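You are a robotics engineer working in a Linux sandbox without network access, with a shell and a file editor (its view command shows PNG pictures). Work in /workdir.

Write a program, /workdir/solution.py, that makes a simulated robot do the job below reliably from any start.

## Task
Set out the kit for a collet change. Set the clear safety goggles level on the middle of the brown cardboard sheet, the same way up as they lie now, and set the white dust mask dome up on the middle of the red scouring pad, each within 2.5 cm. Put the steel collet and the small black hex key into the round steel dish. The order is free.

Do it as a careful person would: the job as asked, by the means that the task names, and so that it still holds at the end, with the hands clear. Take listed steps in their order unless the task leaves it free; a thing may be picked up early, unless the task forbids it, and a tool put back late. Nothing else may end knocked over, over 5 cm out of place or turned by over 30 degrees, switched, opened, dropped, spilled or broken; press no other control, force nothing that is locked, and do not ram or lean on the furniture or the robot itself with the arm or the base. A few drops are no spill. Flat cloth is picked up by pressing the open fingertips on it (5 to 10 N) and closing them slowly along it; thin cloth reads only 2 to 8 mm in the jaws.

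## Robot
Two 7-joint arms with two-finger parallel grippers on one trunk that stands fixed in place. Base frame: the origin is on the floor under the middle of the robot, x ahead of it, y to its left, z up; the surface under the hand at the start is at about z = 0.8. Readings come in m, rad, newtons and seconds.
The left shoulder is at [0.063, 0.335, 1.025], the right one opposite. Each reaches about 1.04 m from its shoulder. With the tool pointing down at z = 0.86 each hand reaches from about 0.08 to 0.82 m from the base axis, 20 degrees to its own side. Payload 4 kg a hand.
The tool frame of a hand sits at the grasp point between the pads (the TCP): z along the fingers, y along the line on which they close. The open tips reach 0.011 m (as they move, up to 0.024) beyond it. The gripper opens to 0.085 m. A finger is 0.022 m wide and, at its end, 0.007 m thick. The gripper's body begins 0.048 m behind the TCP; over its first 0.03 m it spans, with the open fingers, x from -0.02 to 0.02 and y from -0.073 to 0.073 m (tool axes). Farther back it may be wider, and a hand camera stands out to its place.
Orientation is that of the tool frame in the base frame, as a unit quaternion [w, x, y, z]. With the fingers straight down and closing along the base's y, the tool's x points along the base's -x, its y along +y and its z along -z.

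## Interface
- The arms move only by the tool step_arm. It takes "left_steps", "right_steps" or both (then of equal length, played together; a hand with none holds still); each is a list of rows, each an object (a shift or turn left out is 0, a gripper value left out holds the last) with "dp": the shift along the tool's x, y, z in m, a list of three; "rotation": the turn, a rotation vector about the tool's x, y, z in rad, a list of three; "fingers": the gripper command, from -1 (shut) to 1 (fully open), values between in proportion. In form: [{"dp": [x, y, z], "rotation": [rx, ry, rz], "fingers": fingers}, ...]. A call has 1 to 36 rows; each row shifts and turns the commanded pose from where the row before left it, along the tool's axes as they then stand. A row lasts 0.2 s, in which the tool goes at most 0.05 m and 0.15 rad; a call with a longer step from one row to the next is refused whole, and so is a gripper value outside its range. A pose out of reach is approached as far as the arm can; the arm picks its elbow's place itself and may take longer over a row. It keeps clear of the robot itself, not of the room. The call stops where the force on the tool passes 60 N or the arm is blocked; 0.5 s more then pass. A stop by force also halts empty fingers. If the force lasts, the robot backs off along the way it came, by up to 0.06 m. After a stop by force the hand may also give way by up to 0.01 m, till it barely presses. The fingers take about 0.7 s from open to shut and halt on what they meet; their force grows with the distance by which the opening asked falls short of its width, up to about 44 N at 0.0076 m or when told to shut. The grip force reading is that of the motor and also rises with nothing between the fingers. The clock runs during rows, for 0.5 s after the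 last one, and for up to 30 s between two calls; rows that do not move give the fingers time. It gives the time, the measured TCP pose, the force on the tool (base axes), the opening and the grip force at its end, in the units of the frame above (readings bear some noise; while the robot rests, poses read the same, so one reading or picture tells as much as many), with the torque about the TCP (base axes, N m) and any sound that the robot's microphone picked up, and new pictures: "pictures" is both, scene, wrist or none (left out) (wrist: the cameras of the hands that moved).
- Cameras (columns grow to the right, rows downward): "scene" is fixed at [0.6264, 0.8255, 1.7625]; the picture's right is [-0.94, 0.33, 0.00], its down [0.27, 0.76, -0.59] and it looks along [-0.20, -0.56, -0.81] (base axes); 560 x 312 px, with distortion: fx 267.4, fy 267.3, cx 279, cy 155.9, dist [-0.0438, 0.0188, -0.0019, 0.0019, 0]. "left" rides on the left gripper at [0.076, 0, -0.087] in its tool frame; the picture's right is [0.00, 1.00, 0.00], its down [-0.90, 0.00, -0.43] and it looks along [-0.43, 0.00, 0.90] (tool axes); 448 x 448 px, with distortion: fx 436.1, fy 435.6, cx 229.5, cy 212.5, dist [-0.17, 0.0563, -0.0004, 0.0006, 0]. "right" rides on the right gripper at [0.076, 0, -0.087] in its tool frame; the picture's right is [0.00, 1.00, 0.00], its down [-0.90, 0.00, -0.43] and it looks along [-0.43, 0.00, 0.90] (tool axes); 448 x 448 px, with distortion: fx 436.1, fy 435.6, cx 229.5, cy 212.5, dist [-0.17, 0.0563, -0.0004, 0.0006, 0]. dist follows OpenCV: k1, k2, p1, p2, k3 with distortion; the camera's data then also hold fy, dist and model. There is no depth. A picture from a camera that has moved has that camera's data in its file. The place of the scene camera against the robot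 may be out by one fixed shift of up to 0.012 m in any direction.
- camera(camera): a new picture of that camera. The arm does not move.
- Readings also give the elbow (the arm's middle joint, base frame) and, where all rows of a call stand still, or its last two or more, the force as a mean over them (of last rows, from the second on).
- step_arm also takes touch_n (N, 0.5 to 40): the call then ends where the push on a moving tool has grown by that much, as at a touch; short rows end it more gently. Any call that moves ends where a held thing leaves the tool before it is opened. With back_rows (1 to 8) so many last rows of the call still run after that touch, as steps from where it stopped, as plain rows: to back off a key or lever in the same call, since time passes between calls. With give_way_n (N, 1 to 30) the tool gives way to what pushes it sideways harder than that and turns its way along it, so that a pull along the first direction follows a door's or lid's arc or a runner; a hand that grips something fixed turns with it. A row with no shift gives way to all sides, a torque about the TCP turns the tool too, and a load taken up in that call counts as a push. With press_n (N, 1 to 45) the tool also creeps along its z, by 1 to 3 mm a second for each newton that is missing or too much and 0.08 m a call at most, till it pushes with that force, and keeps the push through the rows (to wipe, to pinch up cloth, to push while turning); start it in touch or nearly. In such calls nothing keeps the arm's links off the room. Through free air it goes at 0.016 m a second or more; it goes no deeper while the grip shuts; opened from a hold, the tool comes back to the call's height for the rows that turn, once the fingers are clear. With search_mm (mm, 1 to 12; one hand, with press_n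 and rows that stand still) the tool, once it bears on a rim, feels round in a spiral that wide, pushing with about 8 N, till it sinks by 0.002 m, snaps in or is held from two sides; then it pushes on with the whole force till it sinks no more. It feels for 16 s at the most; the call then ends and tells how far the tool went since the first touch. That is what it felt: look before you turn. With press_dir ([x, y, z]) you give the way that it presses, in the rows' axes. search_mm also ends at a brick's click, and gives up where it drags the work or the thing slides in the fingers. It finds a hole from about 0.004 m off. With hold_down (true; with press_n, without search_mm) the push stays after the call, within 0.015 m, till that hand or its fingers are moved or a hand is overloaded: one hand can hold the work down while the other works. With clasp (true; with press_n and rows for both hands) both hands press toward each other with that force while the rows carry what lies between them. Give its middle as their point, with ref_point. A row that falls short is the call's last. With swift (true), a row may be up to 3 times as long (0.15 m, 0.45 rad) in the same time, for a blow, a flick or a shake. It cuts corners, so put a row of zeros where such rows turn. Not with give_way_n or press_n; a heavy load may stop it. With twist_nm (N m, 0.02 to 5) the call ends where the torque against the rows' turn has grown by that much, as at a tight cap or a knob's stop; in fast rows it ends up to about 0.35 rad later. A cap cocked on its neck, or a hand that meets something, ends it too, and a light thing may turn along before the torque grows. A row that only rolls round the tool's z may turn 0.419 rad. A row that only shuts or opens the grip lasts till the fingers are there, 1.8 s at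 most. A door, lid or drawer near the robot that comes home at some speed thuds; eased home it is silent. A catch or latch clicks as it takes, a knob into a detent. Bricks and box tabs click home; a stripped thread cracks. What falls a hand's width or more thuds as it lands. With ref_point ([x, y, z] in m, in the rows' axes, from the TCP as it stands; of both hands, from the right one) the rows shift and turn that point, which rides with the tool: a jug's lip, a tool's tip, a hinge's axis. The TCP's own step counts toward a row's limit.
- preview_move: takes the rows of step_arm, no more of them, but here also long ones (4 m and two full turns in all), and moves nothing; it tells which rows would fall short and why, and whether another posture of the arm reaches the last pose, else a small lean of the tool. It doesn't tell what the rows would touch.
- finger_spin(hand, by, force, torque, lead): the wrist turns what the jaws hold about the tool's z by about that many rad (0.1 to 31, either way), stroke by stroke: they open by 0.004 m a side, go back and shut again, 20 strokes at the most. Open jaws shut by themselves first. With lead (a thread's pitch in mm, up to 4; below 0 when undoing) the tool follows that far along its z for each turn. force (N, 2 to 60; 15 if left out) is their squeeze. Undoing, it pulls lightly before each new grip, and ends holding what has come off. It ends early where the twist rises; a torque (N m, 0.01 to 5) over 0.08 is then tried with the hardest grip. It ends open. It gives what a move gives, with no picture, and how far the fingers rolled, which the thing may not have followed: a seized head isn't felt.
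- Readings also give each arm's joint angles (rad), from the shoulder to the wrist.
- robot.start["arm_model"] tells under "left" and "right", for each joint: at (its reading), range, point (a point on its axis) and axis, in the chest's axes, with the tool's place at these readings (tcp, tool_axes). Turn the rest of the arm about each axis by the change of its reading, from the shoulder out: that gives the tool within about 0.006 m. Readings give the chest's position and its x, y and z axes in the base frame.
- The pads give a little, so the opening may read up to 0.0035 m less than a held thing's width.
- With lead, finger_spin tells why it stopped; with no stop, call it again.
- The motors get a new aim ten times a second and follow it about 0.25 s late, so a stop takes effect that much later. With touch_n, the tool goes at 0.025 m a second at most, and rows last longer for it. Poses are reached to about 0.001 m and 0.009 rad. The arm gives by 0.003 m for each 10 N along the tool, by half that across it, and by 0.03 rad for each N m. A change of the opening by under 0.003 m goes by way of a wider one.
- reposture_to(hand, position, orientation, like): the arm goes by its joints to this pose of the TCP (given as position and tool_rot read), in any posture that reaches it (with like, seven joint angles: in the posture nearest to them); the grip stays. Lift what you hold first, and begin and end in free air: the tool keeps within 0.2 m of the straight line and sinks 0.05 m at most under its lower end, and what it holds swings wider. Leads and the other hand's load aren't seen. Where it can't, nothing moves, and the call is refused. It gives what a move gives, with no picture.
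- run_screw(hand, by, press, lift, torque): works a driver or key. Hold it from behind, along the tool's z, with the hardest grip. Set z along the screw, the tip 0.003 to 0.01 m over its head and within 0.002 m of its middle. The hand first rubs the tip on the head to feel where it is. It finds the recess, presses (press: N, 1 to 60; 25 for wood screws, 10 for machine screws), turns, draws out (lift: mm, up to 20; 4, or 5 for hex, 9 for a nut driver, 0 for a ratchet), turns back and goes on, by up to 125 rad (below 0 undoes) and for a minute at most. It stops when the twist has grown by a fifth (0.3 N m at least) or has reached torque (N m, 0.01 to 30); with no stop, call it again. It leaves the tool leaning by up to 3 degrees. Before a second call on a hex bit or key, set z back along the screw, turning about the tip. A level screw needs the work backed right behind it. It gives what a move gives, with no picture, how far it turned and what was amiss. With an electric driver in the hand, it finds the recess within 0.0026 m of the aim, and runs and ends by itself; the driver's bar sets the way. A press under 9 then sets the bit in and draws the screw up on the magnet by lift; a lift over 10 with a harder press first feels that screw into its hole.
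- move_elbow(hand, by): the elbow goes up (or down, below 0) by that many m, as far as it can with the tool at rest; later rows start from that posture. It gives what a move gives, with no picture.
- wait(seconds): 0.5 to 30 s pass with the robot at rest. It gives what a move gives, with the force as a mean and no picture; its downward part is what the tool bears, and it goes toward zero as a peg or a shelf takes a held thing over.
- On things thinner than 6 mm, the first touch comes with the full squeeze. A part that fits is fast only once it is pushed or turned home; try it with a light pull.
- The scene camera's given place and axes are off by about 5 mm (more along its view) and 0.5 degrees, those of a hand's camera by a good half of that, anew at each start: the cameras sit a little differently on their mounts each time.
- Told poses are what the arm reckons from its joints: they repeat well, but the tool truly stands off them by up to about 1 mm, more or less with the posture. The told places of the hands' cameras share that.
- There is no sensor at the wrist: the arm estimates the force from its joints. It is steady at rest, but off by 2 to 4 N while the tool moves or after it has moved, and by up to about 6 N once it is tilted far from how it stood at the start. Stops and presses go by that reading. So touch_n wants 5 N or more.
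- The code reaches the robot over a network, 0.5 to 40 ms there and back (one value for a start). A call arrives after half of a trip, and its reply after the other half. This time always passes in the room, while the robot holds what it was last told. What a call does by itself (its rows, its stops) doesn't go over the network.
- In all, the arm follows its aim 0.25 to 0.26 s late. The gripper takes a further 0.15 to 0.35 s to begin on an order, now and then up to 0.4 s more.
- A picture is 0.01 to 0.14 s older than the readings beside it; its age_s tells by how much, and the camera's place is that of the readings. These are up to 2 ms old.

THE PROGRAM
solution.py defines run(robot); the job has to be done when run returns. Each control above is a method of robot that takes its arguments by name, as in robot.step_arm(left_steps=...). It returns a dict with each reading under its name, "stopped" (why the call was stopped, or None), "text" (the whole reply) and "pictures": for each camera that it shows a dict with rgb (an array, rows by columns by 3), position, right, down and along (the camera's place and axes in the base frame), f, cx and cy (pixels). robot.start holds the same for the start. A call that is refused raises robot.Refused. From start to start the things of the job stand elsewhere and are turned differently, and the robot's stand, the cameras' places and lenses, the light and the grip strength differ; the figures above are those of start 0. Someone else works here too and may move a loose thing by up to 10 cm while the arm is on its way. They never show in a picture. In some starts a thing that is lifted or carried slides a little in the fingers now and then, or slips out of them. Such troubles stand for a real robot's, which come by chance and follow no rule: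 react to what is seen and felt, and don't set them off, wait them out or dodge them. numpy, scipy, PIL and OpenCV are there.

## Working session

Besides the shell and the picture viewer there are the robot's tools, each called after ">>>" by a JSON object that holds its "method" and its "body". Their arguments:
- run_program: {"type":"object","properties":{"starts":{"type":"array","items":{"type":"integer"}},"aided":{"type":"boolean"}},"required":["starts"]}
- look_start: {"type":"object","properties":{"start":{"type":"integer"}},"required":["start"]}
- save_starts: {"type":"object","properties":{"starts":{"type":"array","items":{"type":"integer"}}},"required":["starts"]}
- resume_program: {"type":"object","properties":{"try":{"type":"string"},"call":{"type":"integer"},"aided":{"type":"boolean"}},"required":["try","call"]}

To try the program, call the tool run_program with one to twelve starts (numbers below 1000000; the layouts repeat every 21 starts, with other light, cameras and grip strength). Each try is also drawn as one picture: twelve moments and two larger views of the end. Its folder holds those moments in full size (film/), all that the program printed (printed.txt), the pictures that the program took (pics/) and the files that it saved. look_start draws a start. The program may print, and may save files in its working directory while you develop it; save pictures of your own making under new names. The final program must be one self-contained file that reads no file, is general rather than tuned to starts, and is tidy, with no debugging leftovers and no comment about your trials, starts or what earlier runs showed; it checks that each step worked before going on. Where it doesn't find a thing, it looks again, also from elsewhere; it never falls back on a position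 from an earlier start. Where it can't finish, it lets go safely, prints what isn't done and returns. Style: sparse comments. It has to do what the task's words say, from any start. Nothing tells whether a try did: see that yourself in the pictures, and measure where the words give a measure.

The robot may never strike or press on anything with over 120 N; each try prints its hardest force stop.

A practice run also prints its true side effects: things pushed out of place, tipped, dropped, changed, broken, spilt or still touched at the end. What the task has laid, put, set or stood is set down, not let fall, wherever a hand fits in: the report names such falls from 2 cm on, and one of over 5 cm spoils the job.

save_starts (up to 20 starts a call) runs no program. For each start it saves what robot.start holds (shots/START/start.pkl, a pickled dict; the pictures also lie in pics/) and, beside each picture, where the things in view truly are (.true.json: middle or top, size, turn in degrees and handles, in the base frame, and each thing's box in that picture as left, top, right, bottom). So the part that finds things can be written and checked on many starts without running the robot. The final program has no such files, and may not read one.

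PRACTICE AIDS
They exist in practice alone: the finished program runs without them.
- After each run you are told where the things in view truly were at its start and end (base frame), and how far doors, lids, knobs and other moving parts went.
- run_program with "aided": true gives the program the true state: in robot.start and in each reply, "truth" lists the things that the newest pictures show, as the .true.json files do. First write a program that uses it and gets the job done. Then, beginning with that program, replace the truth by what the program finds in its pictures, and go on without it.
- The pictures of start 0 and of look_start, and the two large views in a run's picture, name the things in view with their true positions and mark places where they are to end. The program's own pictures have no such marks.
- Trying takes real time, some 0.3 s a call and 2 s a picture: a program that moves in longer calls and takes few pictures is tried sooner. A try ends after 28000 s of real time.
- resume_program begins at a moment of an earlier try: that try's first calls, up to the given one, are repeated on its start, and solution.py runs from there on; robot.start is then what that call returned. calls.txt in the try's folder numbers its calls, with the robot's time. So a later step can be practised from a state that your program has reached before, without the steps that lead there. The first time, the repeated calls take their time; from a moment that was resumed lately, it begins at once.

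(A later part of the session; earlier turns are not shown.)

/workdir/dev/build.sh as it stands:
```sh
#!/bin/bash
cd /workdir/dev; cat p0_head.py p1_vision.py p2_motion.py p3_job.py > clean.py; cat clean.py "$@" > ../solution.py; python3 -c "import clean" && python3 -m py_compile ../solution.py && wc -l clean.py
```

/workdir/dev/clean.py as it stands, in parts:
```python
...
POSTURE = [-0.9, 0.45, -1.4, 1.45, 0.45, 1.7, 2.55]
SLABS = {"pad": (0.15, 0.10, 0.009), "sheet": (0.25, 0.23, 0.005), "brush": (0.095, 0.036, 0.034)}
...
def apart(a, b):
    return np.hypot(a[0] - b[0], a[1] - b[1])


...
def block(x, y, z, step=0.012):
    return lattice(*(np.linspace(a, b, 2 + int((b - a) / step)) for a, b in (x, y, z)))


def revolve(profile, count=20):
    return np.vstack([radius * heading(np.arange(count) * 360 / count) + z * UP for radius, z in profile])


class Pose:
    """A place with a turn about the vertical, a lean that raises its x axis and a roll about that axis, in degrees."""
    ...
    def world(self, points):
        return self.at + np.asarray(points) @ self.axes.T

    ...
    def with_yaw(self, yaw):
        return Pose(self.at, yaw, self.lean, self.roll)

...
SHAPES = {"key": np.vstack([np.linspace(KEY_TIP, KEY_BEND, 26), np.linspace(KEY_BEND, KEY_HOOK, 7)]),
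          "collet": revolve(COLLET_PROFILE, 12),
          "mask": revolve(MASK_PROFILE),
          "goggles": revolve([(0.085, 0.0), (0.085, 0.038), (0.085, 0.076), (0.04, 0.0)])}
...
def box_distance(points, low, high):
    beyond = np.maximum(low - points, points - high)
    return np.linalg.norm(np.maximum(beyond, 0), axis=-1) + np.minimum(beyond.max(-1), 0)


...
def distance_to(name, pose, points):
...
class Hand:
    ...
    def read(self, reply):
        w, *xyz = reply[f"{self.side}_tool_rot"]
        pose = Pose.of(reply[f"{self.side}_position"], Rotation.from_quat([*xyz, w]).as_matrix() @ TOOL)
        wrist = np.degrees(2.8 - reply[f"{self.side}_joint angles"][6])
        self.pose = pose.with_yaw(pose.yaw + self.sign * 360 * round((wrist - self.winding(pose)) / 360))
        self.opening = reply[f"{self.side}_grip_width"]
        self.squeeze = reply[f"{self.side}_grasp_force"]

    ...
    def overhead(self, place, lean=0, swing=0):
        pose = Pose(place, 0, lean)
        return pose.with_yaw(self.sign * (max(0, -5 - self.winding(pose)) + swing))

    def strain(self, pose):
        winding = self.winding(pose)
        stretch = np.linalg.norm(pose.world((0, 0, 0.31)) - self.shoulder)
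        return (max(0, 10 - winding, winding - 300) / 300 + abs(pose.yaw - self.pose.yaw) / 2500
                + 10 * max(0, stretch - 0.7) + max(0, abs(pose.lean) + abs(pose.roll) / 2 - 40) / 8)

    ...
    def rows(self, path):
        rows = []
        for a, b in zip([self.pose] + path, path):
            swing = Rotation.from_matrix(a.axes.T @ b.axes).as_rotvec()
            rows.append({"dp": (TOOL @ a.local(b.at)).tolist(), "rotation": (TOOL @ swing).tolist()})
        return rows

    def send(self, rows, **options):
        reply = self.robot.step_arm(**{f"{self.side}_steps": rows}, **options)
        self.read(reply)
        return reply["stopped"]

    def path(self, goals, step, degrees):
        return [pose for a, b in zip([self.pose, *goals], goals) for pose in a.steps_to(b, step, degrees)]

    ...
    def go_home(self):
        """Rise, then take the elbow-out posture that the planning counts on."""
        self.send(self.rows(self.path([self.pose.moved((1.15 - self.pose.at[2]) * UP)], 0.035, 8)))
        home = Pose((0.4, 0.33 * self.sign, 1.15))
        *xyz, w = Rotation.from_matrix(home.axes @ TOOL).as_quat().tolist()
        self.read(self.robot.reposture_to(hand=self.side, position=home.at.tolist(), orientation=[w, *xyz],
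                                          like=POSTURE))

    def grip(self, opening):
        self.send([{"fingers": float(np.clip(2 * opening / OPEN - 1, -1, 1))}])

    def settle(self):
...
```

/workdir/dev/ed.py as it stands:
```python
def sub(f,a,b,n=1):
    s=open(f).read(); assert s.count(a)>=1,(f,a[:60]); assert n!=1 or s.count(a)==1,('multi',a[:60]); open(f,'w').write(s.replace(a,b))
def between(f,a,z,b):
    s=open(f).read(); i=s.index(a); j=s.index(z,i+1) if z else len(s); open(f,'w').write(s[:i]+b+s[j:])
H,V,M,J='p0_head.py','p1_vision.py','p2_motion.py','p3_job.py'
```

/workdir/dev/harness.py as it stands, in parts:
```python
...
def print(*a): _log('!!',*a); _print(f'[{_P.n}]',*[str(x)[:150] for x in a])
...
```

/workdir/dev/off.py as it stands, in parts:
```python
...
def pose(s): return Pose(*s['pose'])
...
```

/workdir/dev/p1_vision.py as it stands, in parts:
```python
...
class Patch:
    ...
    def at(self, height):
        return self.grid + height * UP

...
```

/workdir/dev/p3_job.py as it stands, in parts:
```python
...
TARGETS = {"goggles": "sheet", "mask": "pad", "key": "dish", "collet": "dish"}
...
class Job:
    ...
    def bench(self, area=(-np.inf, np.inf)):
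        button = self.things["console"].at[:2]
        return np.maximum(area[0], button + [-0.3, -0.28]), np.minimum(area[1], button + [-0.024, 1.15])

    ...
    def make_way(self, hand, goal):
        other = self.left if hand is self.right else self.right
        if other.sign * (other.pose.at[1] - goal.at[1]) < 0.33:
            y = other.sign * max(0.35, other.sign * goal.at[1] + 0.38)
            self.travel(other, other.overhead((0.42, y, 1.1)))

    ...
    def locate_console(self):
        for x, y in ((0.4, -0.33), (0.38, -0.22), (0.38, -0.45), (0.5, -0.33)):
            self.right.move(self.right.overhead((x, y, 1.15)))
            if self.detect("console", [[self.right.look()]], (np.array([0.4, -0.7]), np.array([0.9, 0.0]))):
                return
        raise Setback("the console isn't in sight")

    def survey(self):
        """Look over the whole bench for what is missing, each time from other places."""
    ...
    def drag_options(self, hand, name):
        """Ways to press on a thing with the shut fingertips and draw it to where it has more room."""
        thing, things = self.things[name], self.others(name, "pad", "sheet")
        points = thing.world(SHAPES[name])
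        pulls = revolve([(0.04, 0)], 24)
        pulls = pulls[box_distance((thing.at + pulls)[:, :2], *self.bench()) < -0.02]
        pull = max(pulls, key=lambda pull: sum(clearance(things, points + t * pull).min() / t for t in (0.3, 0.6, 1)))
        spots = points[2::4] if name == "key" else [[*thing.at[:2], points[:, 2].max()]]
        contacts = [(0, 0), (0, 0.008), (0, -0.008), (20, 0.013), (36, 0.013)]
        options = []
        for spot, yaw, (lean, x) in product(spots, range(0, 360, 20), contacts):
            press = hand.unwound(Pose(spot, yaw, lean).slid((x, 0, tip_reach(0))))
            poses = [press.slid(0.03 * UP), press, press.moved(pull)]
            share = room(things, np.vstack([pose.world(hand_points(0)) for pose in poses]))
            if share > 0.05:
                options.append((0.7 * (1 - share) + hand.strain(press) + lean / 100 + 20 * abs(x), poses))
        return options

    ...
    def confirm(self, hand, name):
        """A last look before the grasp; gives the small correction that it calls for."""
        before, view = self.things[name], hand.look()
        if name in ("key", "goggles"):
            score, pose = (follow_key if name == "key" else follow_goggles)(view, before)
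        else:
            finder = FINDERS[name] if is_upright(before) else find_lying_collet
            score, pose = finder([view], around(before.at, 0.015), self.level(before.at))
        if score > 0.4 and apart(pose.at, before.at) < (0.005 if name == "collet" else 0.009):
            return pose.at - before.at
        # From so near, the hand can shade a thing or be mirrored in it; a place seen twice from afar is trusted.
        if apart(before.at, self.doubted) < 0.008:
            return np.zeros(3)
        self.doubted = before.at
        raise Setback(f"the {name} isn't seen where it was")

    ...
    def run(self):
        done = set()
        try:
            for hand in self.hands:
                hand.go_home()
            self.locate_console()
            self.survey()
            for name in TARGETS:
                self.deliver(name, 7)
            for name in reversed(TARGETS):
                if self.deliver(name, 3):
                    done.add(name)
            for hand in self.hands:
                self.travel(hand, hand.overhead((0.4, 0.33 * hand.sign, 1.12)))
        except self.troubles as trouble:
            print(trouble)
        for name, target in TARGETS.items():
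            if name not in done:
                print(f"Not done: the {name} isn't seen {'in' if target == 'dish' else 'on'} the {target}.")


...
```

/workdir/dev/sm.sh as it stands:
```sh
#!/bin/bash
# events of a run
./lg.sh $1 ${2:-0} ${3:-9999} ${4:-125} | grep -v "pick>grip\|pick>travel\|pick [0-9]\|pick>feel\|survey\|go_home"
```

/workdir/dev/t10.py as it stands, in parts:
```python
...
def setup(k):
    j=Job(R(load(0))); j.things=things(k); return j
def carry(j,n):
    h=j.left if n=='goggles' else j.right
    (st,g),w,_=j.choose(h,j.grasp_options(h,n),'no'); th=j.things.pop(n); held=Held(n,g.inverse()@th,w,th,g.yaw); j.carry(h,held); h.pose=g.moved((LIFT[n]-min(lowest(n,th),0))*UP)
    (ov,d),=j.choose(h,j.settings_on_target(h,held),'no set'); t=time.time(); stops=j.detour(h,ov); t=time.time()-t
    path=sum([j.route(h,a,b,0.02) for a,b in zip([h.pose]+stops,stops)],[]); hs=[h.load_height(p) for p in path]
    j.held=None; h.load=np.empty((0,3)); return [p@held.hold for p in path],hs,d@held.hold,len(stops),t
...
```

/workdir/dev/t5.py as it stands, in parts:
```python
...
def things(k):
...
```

```bash
cd /workdir/runs; grep -E "^(103|104|105|122) " 019_start53/log.txt | cut -c1-330; grep -E "^ *(104|122)[ :.]" 019_start53/calls.txt | cut -c1-300; for s in 019_start55 019_start53 018_start42; do echo $s; grep -E "^[0-9]+ t[0-9]+ l " $s/log.txt | sed -E 's/^([0-9]+) .*q3,7 ([-0-9.]+) ([-0-9.]+).*/\1:\2/' | tr '\n' ' '; echo;  grep -E "^[0-9]+ t[0-9]+ r " $s/log.txt | sed -E 's/^([0-9]+) .*q3,7 ([-0-9.]+) ([-0-9.]+).*/\2/' | sort -n | sed -n '1p;$p' | tr '\n' ' '; echo; done; grep -h -A1 "pic#.*confirm" 01[2-9]*/log.txt | grep -E "find_|follow_" | awk '{print $1, $3}' | sort | awk '{a[$1]=a[$1]" "$2} END{for(k in a) print k, substr(a[k],1,200)}'
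```

```text
103 t138 r deliver>transfer>pick 1 [ 0.3159 -0.2667  0.8546] [-176.  -12.   -0.] w 0.0163 0.0 F [-0.7, -1.1, 1.2] q3,7 -0.501 -0.742  
104 t140 r deliver>transfer>pick>feel 11 [ 0.3207 -0.2662  0.8344] [-176.  -12.    0.] w 0.0163 0.1 F [0.1, -1.0, 0.2] q3,7 -1.501 -1.766  
105 t142 r deliver>recover>withdraw 5 [ 0.3097 -0.2674  0.8882] [-176.  -12.    0.] w 0.0163 0.1 F [-1.0, -0.4, -1.7] q3,7 -1.766 -1.548  
122 t162 r deliver>transfer>pick>feel 10 [ 0.3211 -0.2656  0.8322] [-176.  -12.   -0.] w 0.0163 0.0 F [0.3, -0.7, 0.2] q3,7 -1.503 -1.765  
104 140.1 s step_arm
122 162.5 s step_arm
019_start55
1:0.089 2:-1.571 11:-1.381 13:-1.391 15:-1.693 17:-1.74 19:-1.342 21:-1.463 27:-1.442 34:-1.161 37:-0.915 40:-0.916 41:-1.696 43:-1.95 44:-2.042 45:-2.04 46:-1.97 49:-1.993 50:-2.059 51:-2.059 52:-1.93 53:-1.932 55:-1.855 58:-1.792 195:-1.833 198:-1.782 200:-2.941 
-1.703 0.084 
019_start53
1:-0.187 2:-1.562 11:-1.463 13:-1.478 15:-1.758 17:-1.772 19:-1.264 21:-1.354 27:-1.419 34:-0.84 37:-0.497 40:-0.497 41:-1.703 43:-2.03 44:-2.115 45:-2.115 46:-2.056 49:-2.103 50:-2.162 51:-2.162 52:-2.059 53:-2.059 55:-2.026 58:-2.016 267:-2.026 270:-1.986 272:-2.941 
-1.89 1.374 
018_start42
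1:-0.457 2:-1.574 11:-1.264 13:-1.262 15:-1.384 17:-1.419 19:-1.192 21:-1.274 27:-1.515 34:-0.953 37:-0.995 40:-0.995 41:-0.499 43:-0.604 44:-0.559 45:-0.56 46:-0.588 49:-0.508 50:-0.489 51:-0.489 52:-0.52 53:-0.52 55:-0.559 58:-0.565 195:-0.543 198:-0.55 201:-0.948 
-1.58 -0.635 
find_lying_collet  0.36 0.46 0.47 0.47 0.48 0.49 0.49 0.49 0.51 0.52 0.52 0.53 0.57 0.58 0.59 0.61 0.61 0.61 0.63 0.64 0.64 0.64 0.65 0.66 0.67 0.68 0.68 0.78 0.79
follow_goggles  1.00 1.00 1.00 1.00 1.00 1.00 1.00 1.00 1.00 1.00 1.00 1.00 1.00 1.00 1.00 1.00 1.00 1.00 1.00 1.00 1.00 1.00 1.00 1.00 1.00 1.00 1.00 1.00 1.00 1.00 1.00 1.00 1.00 1.00 1.00 1.00 1.00 1.00 1.00 1.00
find_mask  0.28 0.31 0.34 0.41 0.42 0.42 0.44 0.44 0.45 0.45 0.46 0.47 0.48 0.48 0.48 0.49 0.53 0.53 0.55 0.55 0.55 0.56 0.56 0.57 0.57 0.60 0.61 0.61 0.63 0.65 0.65 0.67 0.68 0.70 0.71 0.71 0.73 0.73 0.73 0.75
follow_key  0.00 0.00 0.00 0.00 0.00 0.46 0.81 0.82 0.84 0.84 0.85 0.87 0.89 0.89 0.90 0.90 0.91 0.91 0.91 0.91 0.91 0.92 0.92 0.92 0.92 0.92 0.92 0.92 0.92 0.92 0.92 0.92 0.92 0.92 0.92 0.92 0.92 0.92 0.93 0.93
find_collet  0.24 0.27 0.33 0.34 0.35 0.37 0.40 0.41 0.43 0.43 0.48 0.52 0.57 0.59 0.59 0.61 0.61 0.62 0.62 0.63 0.64 0.65 0.66 0.68 0.68 0.68 0.73 0.74 0.75 0.76 0.76 0.77 0.77 0.78 0.79 0.79 0.80 0.80 0.80 0.81
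```

```bash
cd /workdir/dev; cat > e12.py <<'EOF'
from ed import *
sub(M,'''+ 10 * max(0, stretch - 0.7) + max''','''+ 10 * max(0, stretch - 0.7, 0.26 - stretch) + max''')
sub(J,'''other.overhead((0.42, y, 1.1))''','''other.overhead((0.42, y, 1.1), swing=30)''')
sub(J,'''hand.overhead((0.4, 0.33 * hand.sign, 1.12))''','''hand.overhead((0.4, 0.33 * hand.sign, 1.12), swing=30)''')
sub(J,'''        if score > 0.4 and apart(pose.at, before.at) < (0.005 if name == "collet" else 0.009):
''','''        least_score, most_shift = {"key": (0.6, 0.009), "collet": (0.4, 0.005)}.get(name, (0.4, 0.009))
        if score > least_score and apart(pose.at, before.at) < most_shift:
''')
EOF
python3 e12.py; ./build.sh harness.py; awk 'length>120{print FILENAME": "FNR": "length}' p*.py
```

```text
1264 clean.py
```

>>> {"method": "run_program", "body": {"starts": [56,57,58,59,60,61,62,74], "aided": true}}

```text
start 56: the program ran to its end; ended at 241 s after 214 calls; force stops 0; side effects: none; picture: runs/020_start56/film.png
truly, at the start (base frame, m): safety goggles middle [0.524, 0.224, 0.837], turned -23.0 degrees; cardboard sheet middle [0.515, 0.47, 0.802], turned -90.0 degrees; dust mask middle [0.451, -0.133, 0.832], turned -179.0 degrees; scouring pad middle [0.5, 0.02, 0.805], turned -90.0 degrees; steel collet middle [0.66, -0.121, 0.821], turned 11.0 degrees; weighing dish middle [0.586, -0.365, 0.82], turned -130.0 degrees; four millimetre hex key middle [0.471, -0.274, 0.802], turned 88.0 degrees; nail brush middle [0.47, -0.45, 0.817], turned -90.0 degrees; console emergency stop middle [0.669, -0.45, 0.935], slid to 0.0 (shut 0.0, open 0.008); green start button middle [0.686, -0.235, 0.85], slid to -0.0 (shut 0.0, open 0.004); black stop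 button middle [0.686, -0.285, 0.85], slid to -0.0 (shut 0.0, open 0.004); blue count clear button middle [0.686, -0.335, 0.85], slid to -0.0 (shut 0.0, open 0.004); cell light switch middle [0.682, -0.406, 0.852], turned to 90.0 degrees (shut 0.0, open 90.0)
truly, at the end (base frame, m): safety goggles middle [0.512, 0.47, 0.842], turned -22.0 degrees; cardboard sheet middle [0.515, 0.47, 0.802], turned -90.0 degrees; dust mask middle [0.498, 0.019, 0.84], turned -178.0 degrees; scouring pad middle [0.501, 0.02, 0.804], turned -90.0 degrees; steel collet middle [0.59, -0.364, 0.825], turned 11.0 degrees; weighing dish middle [0.586, -0.365, 0.82], turned -130.0 degrees; four millimetre hex key middle [0.582, -0.351, 0.828], turned 90.0 degrees; nail brush middle [0.47, -0.45, 0.817], turned -90.0 degrees; console emergency stop middle [0.669, -0.45, 0.935], slid to 0.0 (shut 0.0, open 0.008); blue count clear button middle [0.686, -0.335, 0.85], slid to -0.0 (shut 0.0, open 0.004); cell light switch middle [0.682, -0.406, 0.852], turned to 90.0 degrees (shut 0.0, open 90.0); green start button middle [0.686, -0.235, 0.85], slid to -0.0 (shut 0.0, open 0.004); main switch middle [0.681, -0.481, 0.852], turned to 90.0 degrees (shut 0.0, open 90.0)
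truly, parts that move: console emergency stop slides from 0 (shut) to 8 (open) mm: 0 at the start, 0 to 0 on the way, 0 at the end; green start button slides from 0 (shut) to 4 (open) mm: -0 at the start, -0 to -0 on the way, -0 at the end; black stop button slides from 0 (shut) to 4 (open) mm: -0 at the start, -0 to -0 on the way, -0 at the end; blue count clear button slides from 0 (shut) to 4 (open) mm: -0 at the start, -0 to -0 on the way, -0 at the end; cell light switch turns from 0 (shut) to 90 (open) degrees: 90 at the start, 90 to 90 on the way, 90 at the end; main switch turns from 0 (shut) to 90 (open) degrees: 90 at the start, 90 to 90 on the way, 90 at the end; jaws drawer slides from 0 (shut) to 420 (open) mm: 0 at the start, 0 to 0 on the way, 0 at the end; collets drawer slides from 0 (shut) to 420 (open) mm: 0 at the start, 0 to 0 on the way, 0 at the end
[69] the mask isn't seen where it was
cpu 44 pics 62

start 57: the program ran to its end; ended at 252 s after 201 calls; force stops 0; side effects: none; picture: runs/020_start57/film.png
truly, at the start (base frame, m): safety goggles middle [0.586, 0.187, 0.837], turned 95.0 degrees; cardboard sheet middle [0.513, 0.456, 0.802], turned -4.0 degrees; dust mask middle [0.606, -0.293, 0.832], turned 20.0 degrees; scouring pad middle [0.608, -0.048, 0.805], turned 21.0 degrees; steel collet middle [0.483, -0.352, 0.821], turned 73.0 degrees; weighing dish middle [0.602, -0.498, 0.82], turned 126.0 degrees; four millimetre hex key middle [0.428, -0.447, 0.802], turned 99.0 degrees; console emergency stop middle [0.669, -0.5, 0.935], slid to 0.0 (shut 0.0, open 0.008); nail brush middle [0.495, -0.527, 0.817], turned -90.0 degrees; cell light switch middle [0.682, -0.456, 0.852], turned to 90.0 degrees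 (shut 0.0, open 90.0); blue count clear button middle [0.686, -0.385, 0.85], slid to -0.0 (shut 0.0, open 0.004); black stop button middle [0.686, -0.335, 0.85], slid to -0.0 (shut 0.0, open 0.004); eighty-hole perforated plate middle [0.824, 0.106, 0.876], turned -89.0 degrees; main switch middle [0.682, -0.531, 0.852], turned to 90.0 degrees (shut 0.0, open 90.0); green start button middle [0.686, -0.285, 0.85], slid to -0.0 (shut 0.0, open 0.004)
truly, at the end (base frame, m): safety goggles middle [0.513, 0.455, 0.842], turned 96.0 degrees; cardboard sheet middle [0.513, 0.456, 0.802], turned -4.0 degrees; dust mask middle [0.604, -0.05, 0.84], turned 65.0 degrees; scouring pad middle [0.608, -0.048, 0.804], turned 21.0 degrees; steel collet middle [0.609, -0.506, 0.825], turned 59.0 degrees; weighing dish middle [0.602, -0.498, 0.82], turned 126.0 degrees; four millimetre hex key middle [0.597, -0.486, 0.827], turned 100.0 degrees; console emergency stop middle [0.669, -0.5, 0.935], slid to 0.0 (shut 0.0, open 0.008); nail brush middle [0.495, -0.527, 0.817], turned -90.0 degrees; black stop button middle [0.686, -0.335, 0.85], slid to -0.0 (shut 0.0, open 0.004); blue count clear button middle [0.686, -0.385, 0.85], slid to -0.0 (shut 0.0, open 0.004); cell light switch middle [0.682, -0.456, 0.852], turned to 90.0 degrees (shut 0.0, open 90.0); main switch middle [0.682, -0.531, 0.852], turned to 90.0 degrees (shut 0.0, open 90.0)
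truly, parts that move: console emergency stop slides from 0 (shut) to 8 (open) mm: 0 at the start, 0 to 0 on the way, 0 at the end; cell light switch turns from 0 (shut) to 90 (open) degrees: 90 at the start, 90 to 90 on the way, 90 at the end; blue count clear button slides from 0 (shut) to 4 (open) mm: -0 at the start, -0 to -0 on the way, -0 at the end; black stop button slides from 0 (shut) to 4 (open) mm: -0 at the start, -0 to -0 on the way, -0 at the end; main switch turns from 0 (shut) to 90 (open) degrees: 90 at the start, 90 to 90 on the way, 90 at the end; green start button slides from 0 (shut) to 4 (open) mm: -0 at the start, -0 to -0 on the way, -0 at the end; jaws drawer slides from 0 (shut) to 420 (open) mm: 0 at the start, 0 to 0 on the way, 0 at the end; collets drawer slides from 0 (shut) to 420 (open) mm: 0 at the start, 0 to 0 on the way, 0 at the end
cpu 45 pics 59

start 58: the program ran to its end; ended at 237 s after 202 calls; force stops 0; side effects: none; picture: runs/020_start58/film.png
truly, at the start (base frame, m): safety goggles middle [0.525, 0.146, 0.837], turned -90.0 degrees; cardboard sheet middle [0.54, 0.416, 0.802], turned -90.0 degrees; dust mask middle [0.563, -0.196, 0.832], turned -7.0 degrees; scouring pad middle [0.525, -0.034, 0.805], turned -90.0 degrees; steel collet middle [0.637, -0.44, 0.821], turned -161.0 degrees; weighing dish middle [0.515, -0.368, 0.82], turned 129.0 degrees; four millimetre hex key middle [0.417, -0.288, 0.802], turned 83.0 degrees; nail brush middle [0.495, -0.504, 0.817], turned -90.0 degrees; console emergency stop middle [0.669, -0.55, 0.935], slid to 0.0 (shut 0.0, open 0.008); green start button middle [0.686, -0.335, 0.85], slid to -0.0 (shut 0.0, open 0.004); black stop button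 middle [0.686, -0.385, 0.85], slid to -0.0 (shut 0.0, open 0.004); blue count clear button middle [0.686, -0.435, 0.85], slid to -0.0 (shut 0.0, open 0.004); cell light switch middle [0.681, -0.506, 0.852], turned to 90.0 degrees (shut 0.0, open 90.0); eighty-hole perforated plate middle [0.824, 0.056, 0.876], turned -89.0 degrees
truly, at the end (base frame, m): safety goggles middle [0.539, 0.415, 0.842], turned -91.0 degrees; cardboard sheet middle [0.54, 0.416, 0.802], turned -90.0 degrees; dust mask middle [0.518, -0.042, 0.84], turned -6.0 degrees; scouring pad middle [0.523, -0.037, 0.804], turned -90.0 degrees; steel collet middle [0.522, -0.367, 0.825], turned -161.0 degrees; weighing dish middle [0.515, -0.368, 0.82], turned 129.0 degrees; four millimetre hex key middle [0.516, -0.356, 0.827], turned 80.0 degrees; nail brush middle [0.495, -0.504, 0.817], turned -90.0 degrees; green start button middle [0.686, -0.335, 0.85], slid to -0.0 (shut 0.0, open 0.004); console emergency stop middle [0.669, -0.55, 0.935], slid to 0.0 (shut 0.0, open 0.008); black stop button middle [0.686, -0.385, 0.85], slid to -0.0 (shut 0.0, open 0.004); blue count clear button middle [0.686, -0.435, 0.85], slid to -0.0 (shut 0.0, open 0.004); cell light switch middle [0.681, -0.506, 0.852], turned to 90.0 degrees (shut 0.0, open 90.0)
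truly, parts that move: console emergency stop slides from 0 (shut) to 8 (open) mm: 0 at the start, 0 to 0 on the way, 0 at the end; green start button slides from 0 (shut) to 4 (open) mm: -0 at the start, -0 to -0 on the way, -0 at the end; black stop button slides from 0 (shut) to 4 (open) mm: -0 at the start, -0 to -0 on the way, -0 at the end; blue count clear button slides from 0 (shut) to 4 (open) mm: -0 at the start, -0 to -0 on the way, -0 at the end; cell light switch turns from 0 (shut) to 90 (open) degrees: 90 at the start, 90 to 90 on the way, 90 at the end; main switch turns from 0 (shut) to 90 (open) degrees: 90 at the start, 90 to 90 on the way, 90 at the end; jaws drawer slides from 0 (shut) to 420 (open) mm: 0 at the start, 0 to 0 on the way, 0 at the end; collets drawer slides from 0 (shut) to 420 (open) mm: 0 at the start, 0 to 0 on the way, 0 at the end
cpu 48 pics 59

start 59: the program ran to its end; ended at 265 s after 207 calls; force stops 0; side effects: none; picture: runs/020_start59/film.png
truly, at the start (base frame, m): safety goggles middle [0.425, 0.145, 0.837], turned -90.0 degrees; cardboard sheet middle [0.44, 0.415, 0.802], turned -90.0 degrees; dust mask middle [0.385, -0.193, 0.832], turned -85.0 degrees; scouring pad middle [0.425, -0.035, 0.805], turned -90.0 degrees; steel collet middle [0.434, -0.378, 0.821], turned 6.0 degrees; weighing dish middle [0.5, -0.569, 0.82], turned -85.0 degrees; four millimetre hex key middle [0.44, -0.302, 0.802], turned -160.0 degrees; console emergency stop middle [0.569, -0.55, 0.935], slid to 0.0 (shut 0.0, open 0.008); blue count clear button middle [0.586, -0.435, 0.85], slid to -0.0 (shut 0.0, open 0.004); nail brush middle [0.395, -0.505, 0.817], turned -90.0 degrees; cell light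 switch middle [0.581, -0.506, 0.852], turned to 90.0 degrees (shut 0.0, open 90.0); black stop button middle [0.586, -0.385, 0.85], slid to -0.0 (shut 0.0, open 0.004); green start button middle [0.586, -0.335, 0.85], slid to -0.0 (shut 0.0, open 0.004); main switch middle [0.581, -0.581, 0.852], turned to 90.0 degrees (shut 0.0, open 90.0); eighty-hole perforated plate middle [0.724, 0.056, 0.876], turned -89.0 degrees
truly, at the end (base frame, m): safety goggles middle [0.441, 0.413, 0.842], turned -94.0 degrees; cardboard sheet middle [0.44, 0.415, 0.802], turned -90.0 degrees; dust mask middle [0.427, -0.035, 0.84], turned -85.0 degrees; scouring pad middle [0.424, -0.036, 0.804], turned -90.0 degrees; steel collet middle [0.508, -0.572, 0.825], turned -21.0 degrees; weighing dish middle [0.5, -0.569, 0.82], turned -85.0 degrees; four millimetre hex key middle [0.496, -0.558, 0.827], turned 110.0 degrees; green start button middle [0.586, -0.335, 0.85], slid to -0.0 (shut 0.0, open 0.004); black stop button middle [0.586, -0.385, 0.85], slid to -0.0 (shut 0.0, open 0.004); console emergency stop middle [0.569, -0.55, 0.935], slid to 0.0 (shut 0.0, open 0.008); blue count clear button middle [0.586, -0.435, 0.85], slid to -0.0 (shut 0.0, open 0.004); nail brush middle [0.395, -0.505, 0.817], turned -90.0 degrees; cell light switch middle [0.581, -0.506, 0.852], turned to 90.0 degrees (shut 0.0, open 90.0); main switch middle [0.581, -0.581, 0.852], turned to 90.0 degrees (shut 0.0, open 90.0); jaws drawer middle [0.502, 0.285, 0.687], slid to 0.0 (shut 0.0, open 0.42)
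truly, parts that move: console emergency stop slides from 0 (shut) to 8 (open) mm: 0 at the start, 0 to 0 on the way, 0 at the end; blue count clear button slides from 0 (shut) to 4 (open) mm: -0 at the start, -0 to -0 on the way, -0 at the end; cell light switch turns from 0 (shut) to 90 (open) degrees: 90 at the start, 90 to 90 on the way, 90 at the end; black stop button slides from 0 (shut) to 4 (open) mm: -0 at the start, -0 to -0 on the way, -0 at the end; green start button slides from 0 (shut) to 4 (open) mm: -0 at the start, -0 to -0 on the way, -0 at the end; main switch turns from 0 (shut) to 90 (open) degrees: 90 at the start, 90 to 90 on the way, 90 at the end; jaws drawer slides from 0 (shut) to 420 (open) mm: 0 at the start, 0 to 0 on the way, 0 at the end; collets drawer slides from 0 (shut) to 420 (open) mm: 0 at the start, 0 to 0 on the way, 0 at the end
cpu 46 pics 61

start 60: the program ran to its end; ended at 340 s after 298 calls; force stops 0; side effects: none; picture: runs/020_start60/film.png
truly, at the start (base frame, m): safety goggles middle [0.525, 0.233, 0.837], turned -90.0 degrees; cardboard sheet middle [0.497, 0.593, 0.802], turned -92.0 degrees; dust mask middle [0.439, -0.107, 0.832], turned -90.0 degrees; scouring pad middle [0.485, 0.052, 0.805], turned -96.0 degrees; steel collet middle [0.586, -0.056, 0.821], turned -141.0 degrees; weighing dish middle [0.626, -0.395, 0.82], turned -117.0 degrees; four millimetre hex key middle [0.413, -0.337, 0.802], turned 78.0 degrees; nail brush middle [0.495, -0.417, 0.817], turned -90.0 degrees; green start button middle [0.686, -0.285, 0.85], slid to -0.0 (shut 0.0, open 0.004); black stop button middle [0.686, -0.335, 0.85], slid to -0.0 (shut 0.0, open 0.004); blue count clear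 button middle [0.686, -0.385, 0.85], slid to -0.0 (shut 0.0, open 0.004)
truly, at the end (base frame, m): safety goggles middle [0.499, 0.591, 0.842], turned -94.0 degrees; cardboard sheet middle [0.497, 0.593, 0.802], turned -92.0 degrees; dust mask middle [0.487, 0.053, 0.84], turned -90.0 degrees; scouring pad middle [0.485, 0.052, 0.804], turned -96.0 degrees; steel collet middle [0.633, -0.403, 0.825], turned 176.0 degrees; weighing dish middle [0.626, -0.395, 0.82], turned -117.0 degrees; four millimetre hex key middle [0.635, -0.386, 0.827], turned 50.0 degrees; nail brush middle [0.495, -0.417, 0.817], turned -90.0 degrees; console emergency stop middle [0.669, -0.5, 0.935], slid to 0.0 (shut 0.0, open 0.008); black stop button middle [0.686, -0.335, 0.85], slid to -0.0 (shut 0.0, open 0.004); blue count clear button middle [0.686, -0.385, 0.85], slid to -0.0 (shut 0.0, open 0.004); cell light switch middle [0.682, -0.456, 0.852], turned to 90.0 degrees (shut 0.0, open 90.0); main switch middle [0.682, -0.531, 0.852], turned to 90.0 degrees (shut 0.0, open 90.0)
truly, parts that move: green start button slides from 0 (shut) to 4 (open) mm: -0 at the start, -0 to -0 on the way, -0 at the end; black stop button slides from 0 (shut) to 4 (open) mm: -0 at the start, -0 to -0 on the way, -0 at the end; blue count clear button slides from 0 (shut) to 4 (open) mm: -0 at the start, -0 to -0 on the way, -0 at the end; console emergency stop slides from 0 (shut) to 8 (open) mm: 0 at the start, 0 to 0 on the way, 0 at the end; cell light switch turns from 0 (shut) to 90 (open) degrees: 90 at the start, 90 to 90 on the way, 90 at the end; main switch turns from 0 (shut) to 90 (open) degrees: 90 at the start, 90 to 90 on the way, 90 at the end; jaws drawer slides from 0 (shut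) to 420 (open) mm: 0 at the start, 0 to 0 on the way, 0 at the end; collets drawer slides from 0 (shut) to 420 (open) mm: 0 at the start, 0 to 0 on the way, 0 at the end
[111] the right hand stopped in row 19 (right hand): the held thing left the tool; the commanded pose is now the measured one
[171] the collet isn't seen where it was
[209] the right hand stopped in row 10 (right hand): the held thing left the tool; the commanded pose is now the measured one
cpu 64 pics 87

start 61: the program ran to its end; ended at 231 s after 202 calls; force stops 0; side effects: none; picture: runs/020_start61/film.png
truly, at the start (base frame, m): safety goggles middle [0.475, 0.29, 0.837], turned -90.0 degrees; cardboard sheet middle [0.455, 0.533, 0.802], turned -17.0 degrees; dust mask middle [0.475, -0.05, 0.832], turned -90.0 degrees; scouring pad middle [0.475, 0.11, 0.805], turned -90.0 degrees; steel collet middle [0.6, -0.085, 0.821], turned -97.0 degrees; weighing dish middle [0.542, -0.285, 0.82], turned 83.0 degrees; four millimetre hex key middle [0.381, -0.18, 0.802], turned 104.0 degrees; green start button middle [0.636, -0.235, 0.85], slid to -0.0 (shut 0.0, open 0.004); nail brush middle [0.445, -0.36, 0.817], turned -90.0 degrees; black stop button middle [0.636, -0.285, 0.85], slid to -0.0 (shut 0.0, open 0.004); console emergency stop middle [0.619, -0.45, 0.935], slid to 0.0 (shut 0.0, open 0.008); eighty-hole perforated plate middle [0.774, 0.156, 0.876], turned -89.0 degrees; cell light switch middle [0.632, -0.406, 0.852], turned to 90.0 degrees (shut 0.0, open 90.0)
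truly, at the end (base frame, m): safety goggles middle [0.454, 0.53, 0.842], turned -90.0 degrees; cardboard sheet middle [0.455, 0.533, 0.802], turned -17.0 degrees; dust mask middle [0.48, 0.112, 0.84], turned -88.0 degrees; scouring pad middle [0.476, 0.111, 0.804], turned -90.0 degrees; steel collet middle [0.552, -0.285, 0.825], turned -127.0 degrees; weighing dish middle [0.542, -0.285, 0.82], turned 83.0 degrees; four millimetre hex key middle [0.539, -0.272, 0.828], turned 100.0 degrees; nail brush middle [0.445, -0.36, 0.817], turned -90.0 degrees; console emergency stop middle [0.619, -0.45, 0.935], slid to 0.0 (shut 0.0, open 0.008); blue count clear button middle [0.636, -0.335, 0.85], slid to -0.0 (shut 0.0, open 0.004); black stop button middle [0.636, -0.285, 0.85], slid to -0.0 (shut 0.0, open 0.004); cell light switch middle [0.632, -0.406, 0.852], turned to 90.0 degrees (shut 0.0, open 90.0); green start button middle [0.636, -0.235, 0.85], slid to -0.0 (shut 0.0, open 0.004); main switch middle [0.631, -0.481, 0.852], turned to 90.0 degrees (shut 0.0, open 90.0)
truly, parts that move: green start button slides from 0 (shut) to 4 (open) mm: -0 at the start, -0 to -0 on the way, -0 at the end; black stop button slides from 0 (shut) to 4 (open) mm: -0 at the start, -0 to -0 on the way, -0 at the end; console emergency stop slides from 0 (shut) to 8 (open) mm: 0 at the start, 0 to 0 on the way, 0 at the end; cell light switch turns from 0 (shut) to 90 (open) degrees: 90 at the start, 90 to 90 on the way, 90 at the end; blue count clear button slides from 0 (shut) to 4 (open) mm: -0 at the start, -0 to -0 on the way, -0 at the end; main switch turns from 0 (shut) to 90 (open) degrees: 90 at the start, 90 to 90 on the way, 90 at the end; jaws drawer slides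 from 0 (shut) to 420 (open) mm: 0 at the start, 0 to 0 on the way, 0 at the end; collets drawer slides from 0 (shut) to 420 (open) mm: 0 at the start, 0 to 0 on the way, 0 at the end
cpu 42 pics 59

start 62: the program ran to its end; ended at 228 s after 202 calls; force stops 0; side effects: none; picture: runs/020_start62/film.png
truly, at the start (base frame, m): safety goggles middle [0.546, 0.202, 0.837], turned 2.0 degrees; cardboard sheet middle [0.527, 0.447, 0.802], turned 99.0 degrees; dust mask middle [0.566, -0.154, 0.832], turned -146.0 degrees; scouring pad middle [0.525, 0.032, 0.805], turned -90.0 degrees; steel collet middle [0.569, -0.459, 0.821], turned -94.0 degrees; weighing dish middle [0.623, -0.339, 0.82], turned -99.0 degrees; four millimetre hex key middle [0.47, -0.291, 0.802], turned 147.0 degrees; nail brush middle [0.495, -0.438, 0.817], turned -90.0 degrees; console emergency stop middle [0.669, -0.5, 0.935], slid to 0.0 (shut 0.0, open 0.008); black stop button middle [0.686, -0.335, 0.85], slid to -0.0 (shut 0.0, open 0.004); green start button middle [0.686, -0.285, 0.85], slid to -0.0 (shut 0.0, open 0.004); blue count clear button middle [0.686, -0.385, 0.85], slid to -0.0 (shut 0.0, open 0.004); cell light switch middle [0.681, -0.456, 0.852], turned to 90.0 degrees (shut 0.0, open 90.0); main switch middle [0.681, -0.531, 0.852], turned to 90.0 degrees (shut 0.0, open 90.0)
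truly, at the end (base frame, m): safety goggles middle [0.526, 0.448, 0.842], turned 32.0 degrees; cardboard sheet middle [0.527, 0.447, 0.802], turned 99.0 degrees; dust mask middle [0.527, 0.034, 0.84], turned -145.0 degrees; scouring pad middle [0.525, 0.032, 0.804], turned -90.0 degrees; steel collet middle [0.631, -0.345, 0.825], turned -124.0 degrees; weighing dish middle [0.623, -0.339, 0.82], turned -99.0 degrees; four millimetre hex key middle [0.625, -0.325, 0.828], turned 79.0 degrees; nail brush middle [0.495, -0.438, 0.817], turned -90.0 degrees; console emergency stop middle [0.669, -0.5, 0.935], slid to 0.0 (shut 0.0, open 0.008); black stop button middle [0.686, -0.335, 0.85], slid to -0.0 (shut 0.0, open 0.004); blue count clear button middle [0.686, -0.385, 0.85], slid to -0.0 (shut 0.0, open 0.004); cell light switch middle [0.681, -0.456, 0.852], turned to 90.0 degrees (shut 0.0, open 90.0); main switch middle [0.681, -0.531, 0.852], turned to 90.0 degrees (shut 0.0, open 90.0)
truly, parts that move: console emergency stop slides from 0 (shut) to 8 (open) mm: 0 at the start, 0 to 0 on the way, 0 at the end; black stop button slides from 0 (shut) to 4 (open) mm: -0 at the start, -0 to -0 on the way, -0 at the end; green start button slides from 0 (shut) to 4 (open) mm: -0 at the start, -0 to -0 on the way, -0 at the end; blue count clear button slides from 0 (shut) to 4 (open) mm: -0 at the start, -0 to -0 on the way, -0 at the end; cell light switch turns from 0 (shut) to 90 (open) degrees: 90 at the start, 90 to 90 on the way, 90 at the end; main switch turns from 0 (shut) to 90 (open) degrees: 90 at the start, 90 to 90 on the way, 90 at the end; jaws drawer slides from 0 (shut) to 420 (open) mm: 0 at the start, 0 to 0 on the way, 0 at the end; collets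 drawer slides from 0 (shut) to 420 (open) mm: 0 at the start, 0 to 0 on the way, 0 at the end
cpu 44 pics 59

start 74: the program ran to its end; ended at 249 s after 222 calls; force stops 0; side effects: none; picture: runs/020_start74/film.png
truly, at the start (base frame, m): safety goggles middle [0.367, 0.16, 0.837], turned -82.0 degrees; cardboard sheet middle [0.431, 0.5, 0.802], turned 173.0 degrees; dust mask middle [0.495, -0.196, 0.832], turned 98.0 degrees; scouring pad middle [0.4, -0.03, 0.805], turned -90.0 degrees; steel collet middle [0.349, -0.204, 0.821], turned 124.0 degrees; weighing dish middle [0.494, -0.432, 0.82], turned -32.0 degrees; four millimetre hex key middle [0.334, -0.253, 0.802], turned -176.0 degrees; console emergency stop middle [0.569, -0.5, 0.935], slid to 0.0 (shut 0.0, open 0.008); black stop button middle [0.586, -0.335, 0.85], slid to -0.0 (shut 0.0, open 0.004); green start button middle [0.586, -0.285, 0.85], slid to -0.0 (shut 0.0, open 0.004); blue count clear button middle [0.586, -0.385, 0.85], slid to -0.0 (shut 0.0, open 0.004); cell light switch middle [0.581, -0.456, 0.852], turned to 90.0 degrees (shut 0.0, open 90.0); nail brush middle [0.37, -0.5, 0.817], turned -90.0 degrees; main switch middle [0.581, -0.531, 0.852], turned to 90.0 degrees (shut 0.0, open 90.0); eighty-hole perforated plate middle [0.724, 0.106, 0.876], turned -89.0 degrees
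truly, at the end (base frame, m): safety goggles middle [0.431, 0.498, 0.842], turned -84.0 degrees; cardboard sheet middle [0.431, 0.5, 0.802], turned 173.0 degrees; dust mask middle [0.399, -0.038, 0.84], turned 98.0 degrees; scouring pad middle [0.401, -0.029, 0.804], turned -90.0 degrees; steel collet middle [0.489, -0.42, 0.825], turned 123.0 degrees; weighing dish middle [0.494, -0.432, 0.82], turned -32.0 degrees; four millimetre hex key middle [0.489, -0.442, 0.827], turned -120.0 degrees; console emergency stop middle [0.569, -0.5, 0.935], slid to 0.0 (shut 0.0, open 0.008); black stop button middle [0.586, -0.335, 0.85], slid to -0.0 (shut 0.0, open 0.004); green start button middle [0.586, -0.285, 0.85], slid to -0.0 (shut 0.0, open 0.004); blue count clear button middle [0.586, -0.385, 0.85], slid to -0.0 (shut 0.0, open 0.004); nail brush middle [0.37, -0.5, 0.817], turned -90.0 degrees; cell light switch middle [0.581, -0.456, 0.852], turned to 90.0 degrees (shut 0.0, open 90.0); main switch middle [0.581, -0.531, 0.852], turned to 90.0 degrees (shut 0.0, open 90.0)
truly, parts that move: console emergency stop slides from 0 (shut) to 8 (open) mm: 0 at the start, 0 to 0 on the way, 0 at the end; black stop button slides from 0 (shut) to 4 (open) mm: -0 at the start, -0 to -0 on the way, -0 at the end; green start button slides from 0 (shut) to 4 (open) mm: -0 at the start, -0 to -0 on the way, -0 at the end; blue count clear button slides from 0 (shut) to 4 (open) mm: -0 at the start, -0 to -0 on the way, -0 at the end; cell light switch turns from 0 (shut) to 90 (open) degrees: 90 at the start, 90 to 90 on the way, 90 at the end; main switch turns from 0 (shut) to 90 (open) degrees: 90 at the start, 90 to 90 on the way, 90 at the end; jaws drawer slides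 from 0 (shut) to 420 (open) mm: 0 at the start, 0 to 0 on the way, 0 at the end; collets drawer slides from 0 (shut) to 420 (open) mm: 0 at the start, 0 to 0 on the way, 0 at the end
[102] the key isn't seen where it was
cpu 50 pics 66
```

```bash
cd /workdir/dev; cat > e13.py <<'EOF'
from ed import *
sub(J,'''        pulls = pulls[box_distance((thing.at + pulls)[:, :2], *self.bench()) < -0.02]
''','''        outside = box_distance((thing.at + pulls)[:, :2], *self.bench())
        pulls = pulls[outside <= max(outside.min(), -0.02)]
''')
sub(M,'''        self.read(self.robot.reposture_to(hand=self.side, position=home.at.tolist(), orientation=[w, *xyz],
                                          like=POSTURE))
''','''        try:
            self.read(self.robot.reposture_to(hand=self.side, position=home.at.tolist(), orientation=[w, *xyz],
                                              like=POSTURE))
        except self.robot.Refused:
            self.send(self.rows(self.path([home.with_yaw(self.pose.yaw)], 0.035, 8)))
''')
sub(J,'''            self.locate_console()
            self.survey()
''','''            self.locate_console()
''')
EOF
python3 e13.py; ./build.sh harness.py; cat t10.py; ./sm.sh 20.60 203 250 150 | grep -v "find_dish\|find_key\|travel [0-9]* .* w .08" | head -30
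```

```text
1267 clean.py
# Monte Carlo: drops along the carrying way
from t5 import *
rng=np.random.default_rng(1)
def setup(k):
    j=Job(R(load(0))); j.things=things(k); return j
def carry(j,n):
    h=j.left if n=='goggles' else j.right
    (st,g),w,_=j.choose(h,j.grasp_options(h,n),'no'); th=j.things.pop(n); held=Held(n,g.inverse()@th,w,th,g.yaw); j.carry(h,held); h.pose=g.moved((LIFT[n]-min(lowest(n,th),0))*UP)
    (ov,d),=j.choose(h,j.settings_on_target(h,held),'no set'); t=time.time(); stops=j.detour(h,ov); t=time.time()-t
    path=sum([j.route(h,a,b,0.02) for a,b in zip([h.pose]+stops,stops)],[]); hs=[h.load_height(p) for p in path]
    j.held=None; h.load=np.empty((0,3)); return [p@held.hold for p in path],hs,d@held.hold,len(stops),t
def feasible(j,n,th):
    T=j.others(n,'pad','sheet'); o=[]
    for g,w,c in grasps(n,th):
        body=hand_points(w+JAWS[n].approach)
        if room(T,np.vstack([p.world(body) for p in (g,g.slid(.032*UP),g.moved(.02*UP))]))>.15 and j.right.strain(j.right.unwound(g))<1: o.append(c)
    return min(o) if o else None
def fall(j,n,p):
    at=p.at+rng.normal(size=3)*(0.008 if n=='key' else 0.015)
    th=Pose(above(at,.002),p.yaw+rng.normal()*15,0,180*(abs(p.roll)>90)) if n=='key' else Pose(above(at,.021)) if rng.random()<.4 else Pose(above(at,.015),rng.uniform(0,360),-82)
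    T=j.others(n,'pad','sheet','key')
    for _ in range(60):
        P=th.world(SHAPES[n]); pen=lambda s: np.minimum(clearance(T,P+s),0).sum()
        if j.in_dish(th.at): return None
        if pen(0)>-1e-4 and not (n=='key' and (np.hypot(*(P-T['dish'].at)[:,:2].T)<.039).any()): return th
        near=min(T,key=lambda m: distance_to(m,T[m],P).min()); d=np.array([-1,0,0.]) if near=='console' else (th.at-T[near].at)*[1,1,0]
        th=th.moved(d/np.linalg.norm(d)*.002)
if __name__=='__main__':
  for k in map(int,sys.argv[1:]):
    j=setup(k); o=[]
    for n in TARGETS:
        try: path,hs,end,ns,t=carry(j,n)
        except Setback as e: o.append(n+' FAIL '+str(e)); j.held=None; j.right.load=np.empty((0,3)); continue
        s='%s%s n%d h%.0f t%.1f'%(n[0],'*'*(ns>1),len(path),max(hs)*1000,t)
        if n in('key','collet'):
            r=[feasible(j,n,th) for th in (fall(j,n,path[rng.integers(len(path))]) for _ in range(30)) if th]
            s+=' none %d odd %d/%d'%(sum(x is None for x in r),sum(x is not None and x>.35 for x in r),len(r))
        j.things[n]=end; o.append(s)
    print(k,' | '.join(o),flush=True)
 TRUE steel collet [.621 .029 .821] -> [.62 .029 .84] yaw -146.0 tilt 0 [.819 .861]
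 choose to set down the collet cost .14 [.631 -.403 .853] [-30 10 -0]
209 t252 r transfer>place>hover>travel 33 [.5713 -.0988 .8678] [-45 10 0] w .0 23.6 F [.9 1.5 -1.3]  10 the held thing left the tool; the commanded po
 TRUE steel collet [.62 .029 .84] -> [.605 -.017 .821] yaw -154.0 tilt 0 [.8 .842]
!! the right hand  10 the held thing left the tool; the commanded pose is now the measured one
225 pic#63 227 pic#64  find_collet collet .92 [.604 -.016 .821][. . 0] ERR [-.8 .7] 
230 pic#65 232 pic#66  find_collet collet .91 [.605 -.017 .821][. . 0] ERR [.1 -.4] 
 choose collet is out of reach cost .05 [.602 -.017 .849] [0 10 0]
236 pic#67  find_collet collet .85 [.605 -.017 .821][. . 0] ERR [-.5 .1] 
 TRUE steel collet [.605 -.017 .821] -> [.605 -.017 .841] yaw -154.0 tilt 0 [.82 .862]
 choose to set down the collet cost .13 [.63 -.402 .852] [-30 10 0]
243 t292 r transfer>place>hover>travel 30 [.6292 -.4025 .8958] [-30 10 -0] w .0328 31.9 F [-1.3 .0 -2.7] 
 TRUE steel collet [.605 -.017 .841] -> [.632 -.404 .869] yaw 176.0 tilt 0 [.848 .89]
245 t296 r transfer>place>feel 12 [.6301 -.4015 .852] [-30 10 -0] w .0328 32.0 F [-.4 .2 -2.6]  12 TOUCH
 TRUE steel collet [.632 -.404 .869] -> [.633 -.403 .825] yaw 176.0 tilt 0 [.804 .846]
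```

```bash
cd /workdir/dev; sed -n 1,30p t5.py | cut -c1-220; cat > t15.py <<'EOF'
# shuffled layouts
from t10 import *
L=[things(k) for k in range(21)]
def outline(n,p):
    if n in SLABS: l,w,h=SLABS[n]; return p.world(block((-l/2,l/2),(-w/2,w/2),(0.002,0.002)))
    if n=='dish': return p.world(revolve([(0.05,0.04),(0.05,0.002),(0.03,0.002),(0.01,0.002)]))
    return p.world(SHAPES[n])
def gen(seed):
    r=np.random.default_rng(seed)
    while True:
        T=dict(L[r.integers(21)]); G=T['console'].at
        for n in ('dish','collet','key','mask'): T.pop(n)
        ok=True
        for n in ('mask','dish','collet','key'):
            for _ in range(200):
                S=L[r.integers(21)]; at=S[n].at-S['console'].at+G+[*r.normal(size=2)*0.03,0]
                if n=='key': at[2]=.802
                p=Pose(at,r.uniform(0,360)*(n=='key')); P=outline(n,p)
                if P[:,0].max()>G[0]-0.012 or P[:,0].min()<G[0]-0.30 or P[:,1].min()<G[1]-0.285: continue
                if distance_to('console',T['console'],P).min()<0.002: continue
                if min(np.linalg.norm(P[:,None,:2]-outline(m,T[m])[None,:,:2],axis=-1).min() for m in T if m!='console')<0.02: continue
                T[n]=p; break
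            else: ok=False
        if ok: return T
if __name__=='__main__':
  for k in range(int(sys.argv[1]),int(sys.argv[2])):
    j=setup(0); j.things=gen(k); o=[]; G=j.things['console'].at; pos={n:(j.things[n].at-G)[:2].round(3).tolist() for n in('dish','collet','key')}
    for n in TARGETS:
        if n=='goggles': continue
        keep=j.things[n]
        try: path,hs,end,ns,t=carry(j,n)
        except Setback as e: o.append(n+' FAIL '+str(e)); j.held=None; j.right.load=np.empty((0,3)); j.things[n]=keep; continue
        if max(hs)>0.06: o.append('%s h%.0f'%(n,max(hs)*1000))
        j.things[n]=end
    print(k,' | '.join(o),pos if o else '',flush=True)
EOF
export OMP_NUM_THREADS=1; (timeout 560 python3 t15.py 0 60 > a.txt 2>&1 & timeout 560 python3 t15.py 60 120 > b.txt 2>&1; wait); cat a.txt b.txt | wc -l; cat a.txt b.txt | awk 'NF>1'
```

```text
# planning only, from true poses
from off import *
from geo import truth
class R:
    Refused=ValueError
    def __init__(s,d): s.start=d
    def preview_move(s,**k): return {'text':''}
def things(k):
    T={}
    for q in (k+42,k+21,k):
        if q<60: T.update(truth(q))
    o={}
    for n,m in N.items():
        if m not in T: continue
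        t=T[m]; c=np.array(t['centre']); y=t.get('yaw',0)
        o[n]=Pose(above(c,0),0) if n=='console' else Pose(c) if n=='collet' else Pose(c,y,0,90*(t['tilt']>45)).slid((0.001,0.0118,0)) if n=='key' else Pose(above(c,0),y+90*(n=='goggles'))
    return o
if __name__=='__main__':
  for k in map(int,sys.argv[1:]):
    j=Job(R(load(0))); j.things=things(k); o=[]; t=time.time()
    if len(j.things)<9: print(k,'missing',set(N)-set(j.things))
    for n in TARGETS:
        h=j.left if n=='goggles' else j.right
        try:
            (st,g),w=j.plan_grasp(h,n); h.pose=g; th=j.things.pop(n); held=Held(n,g.inverse()@th,w,th); op=j.settings_on_target(h,held)
            (ov,d),=j.choose(h,op,'no set'); j.things[n]=d@held.hold; o.append('%s %s>%s c%.2f'%(n[0],g.angles[:2].round().astype(int),d.angles.round().astype(int),min(x[0] for x in op))+(' x%.3f'%held.hold.at[0] if n=='
        except (Setback,KeyError) as e: o.append(n+' FAIL '+str(e))
    print(k,' | '.join(o).replace('  ',' '),'t%.0f'%(time.time()-t))
120
8 collet h95 {'dish': [-0.088, -0.174], 'collet': [-0.092, -0.023], 'key': [-0.217, 0.035]}
76 collet h95 {'dish': [-0.236, 0.087], 'collet': [-0.072, 0.303], 'key': [-0.28, -0.015]}
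90 collet h95 {'dish': [-0.092, -0.094], 'collet': [-0.098, -0.202], 'key': [-0.274, 0.039]}
```

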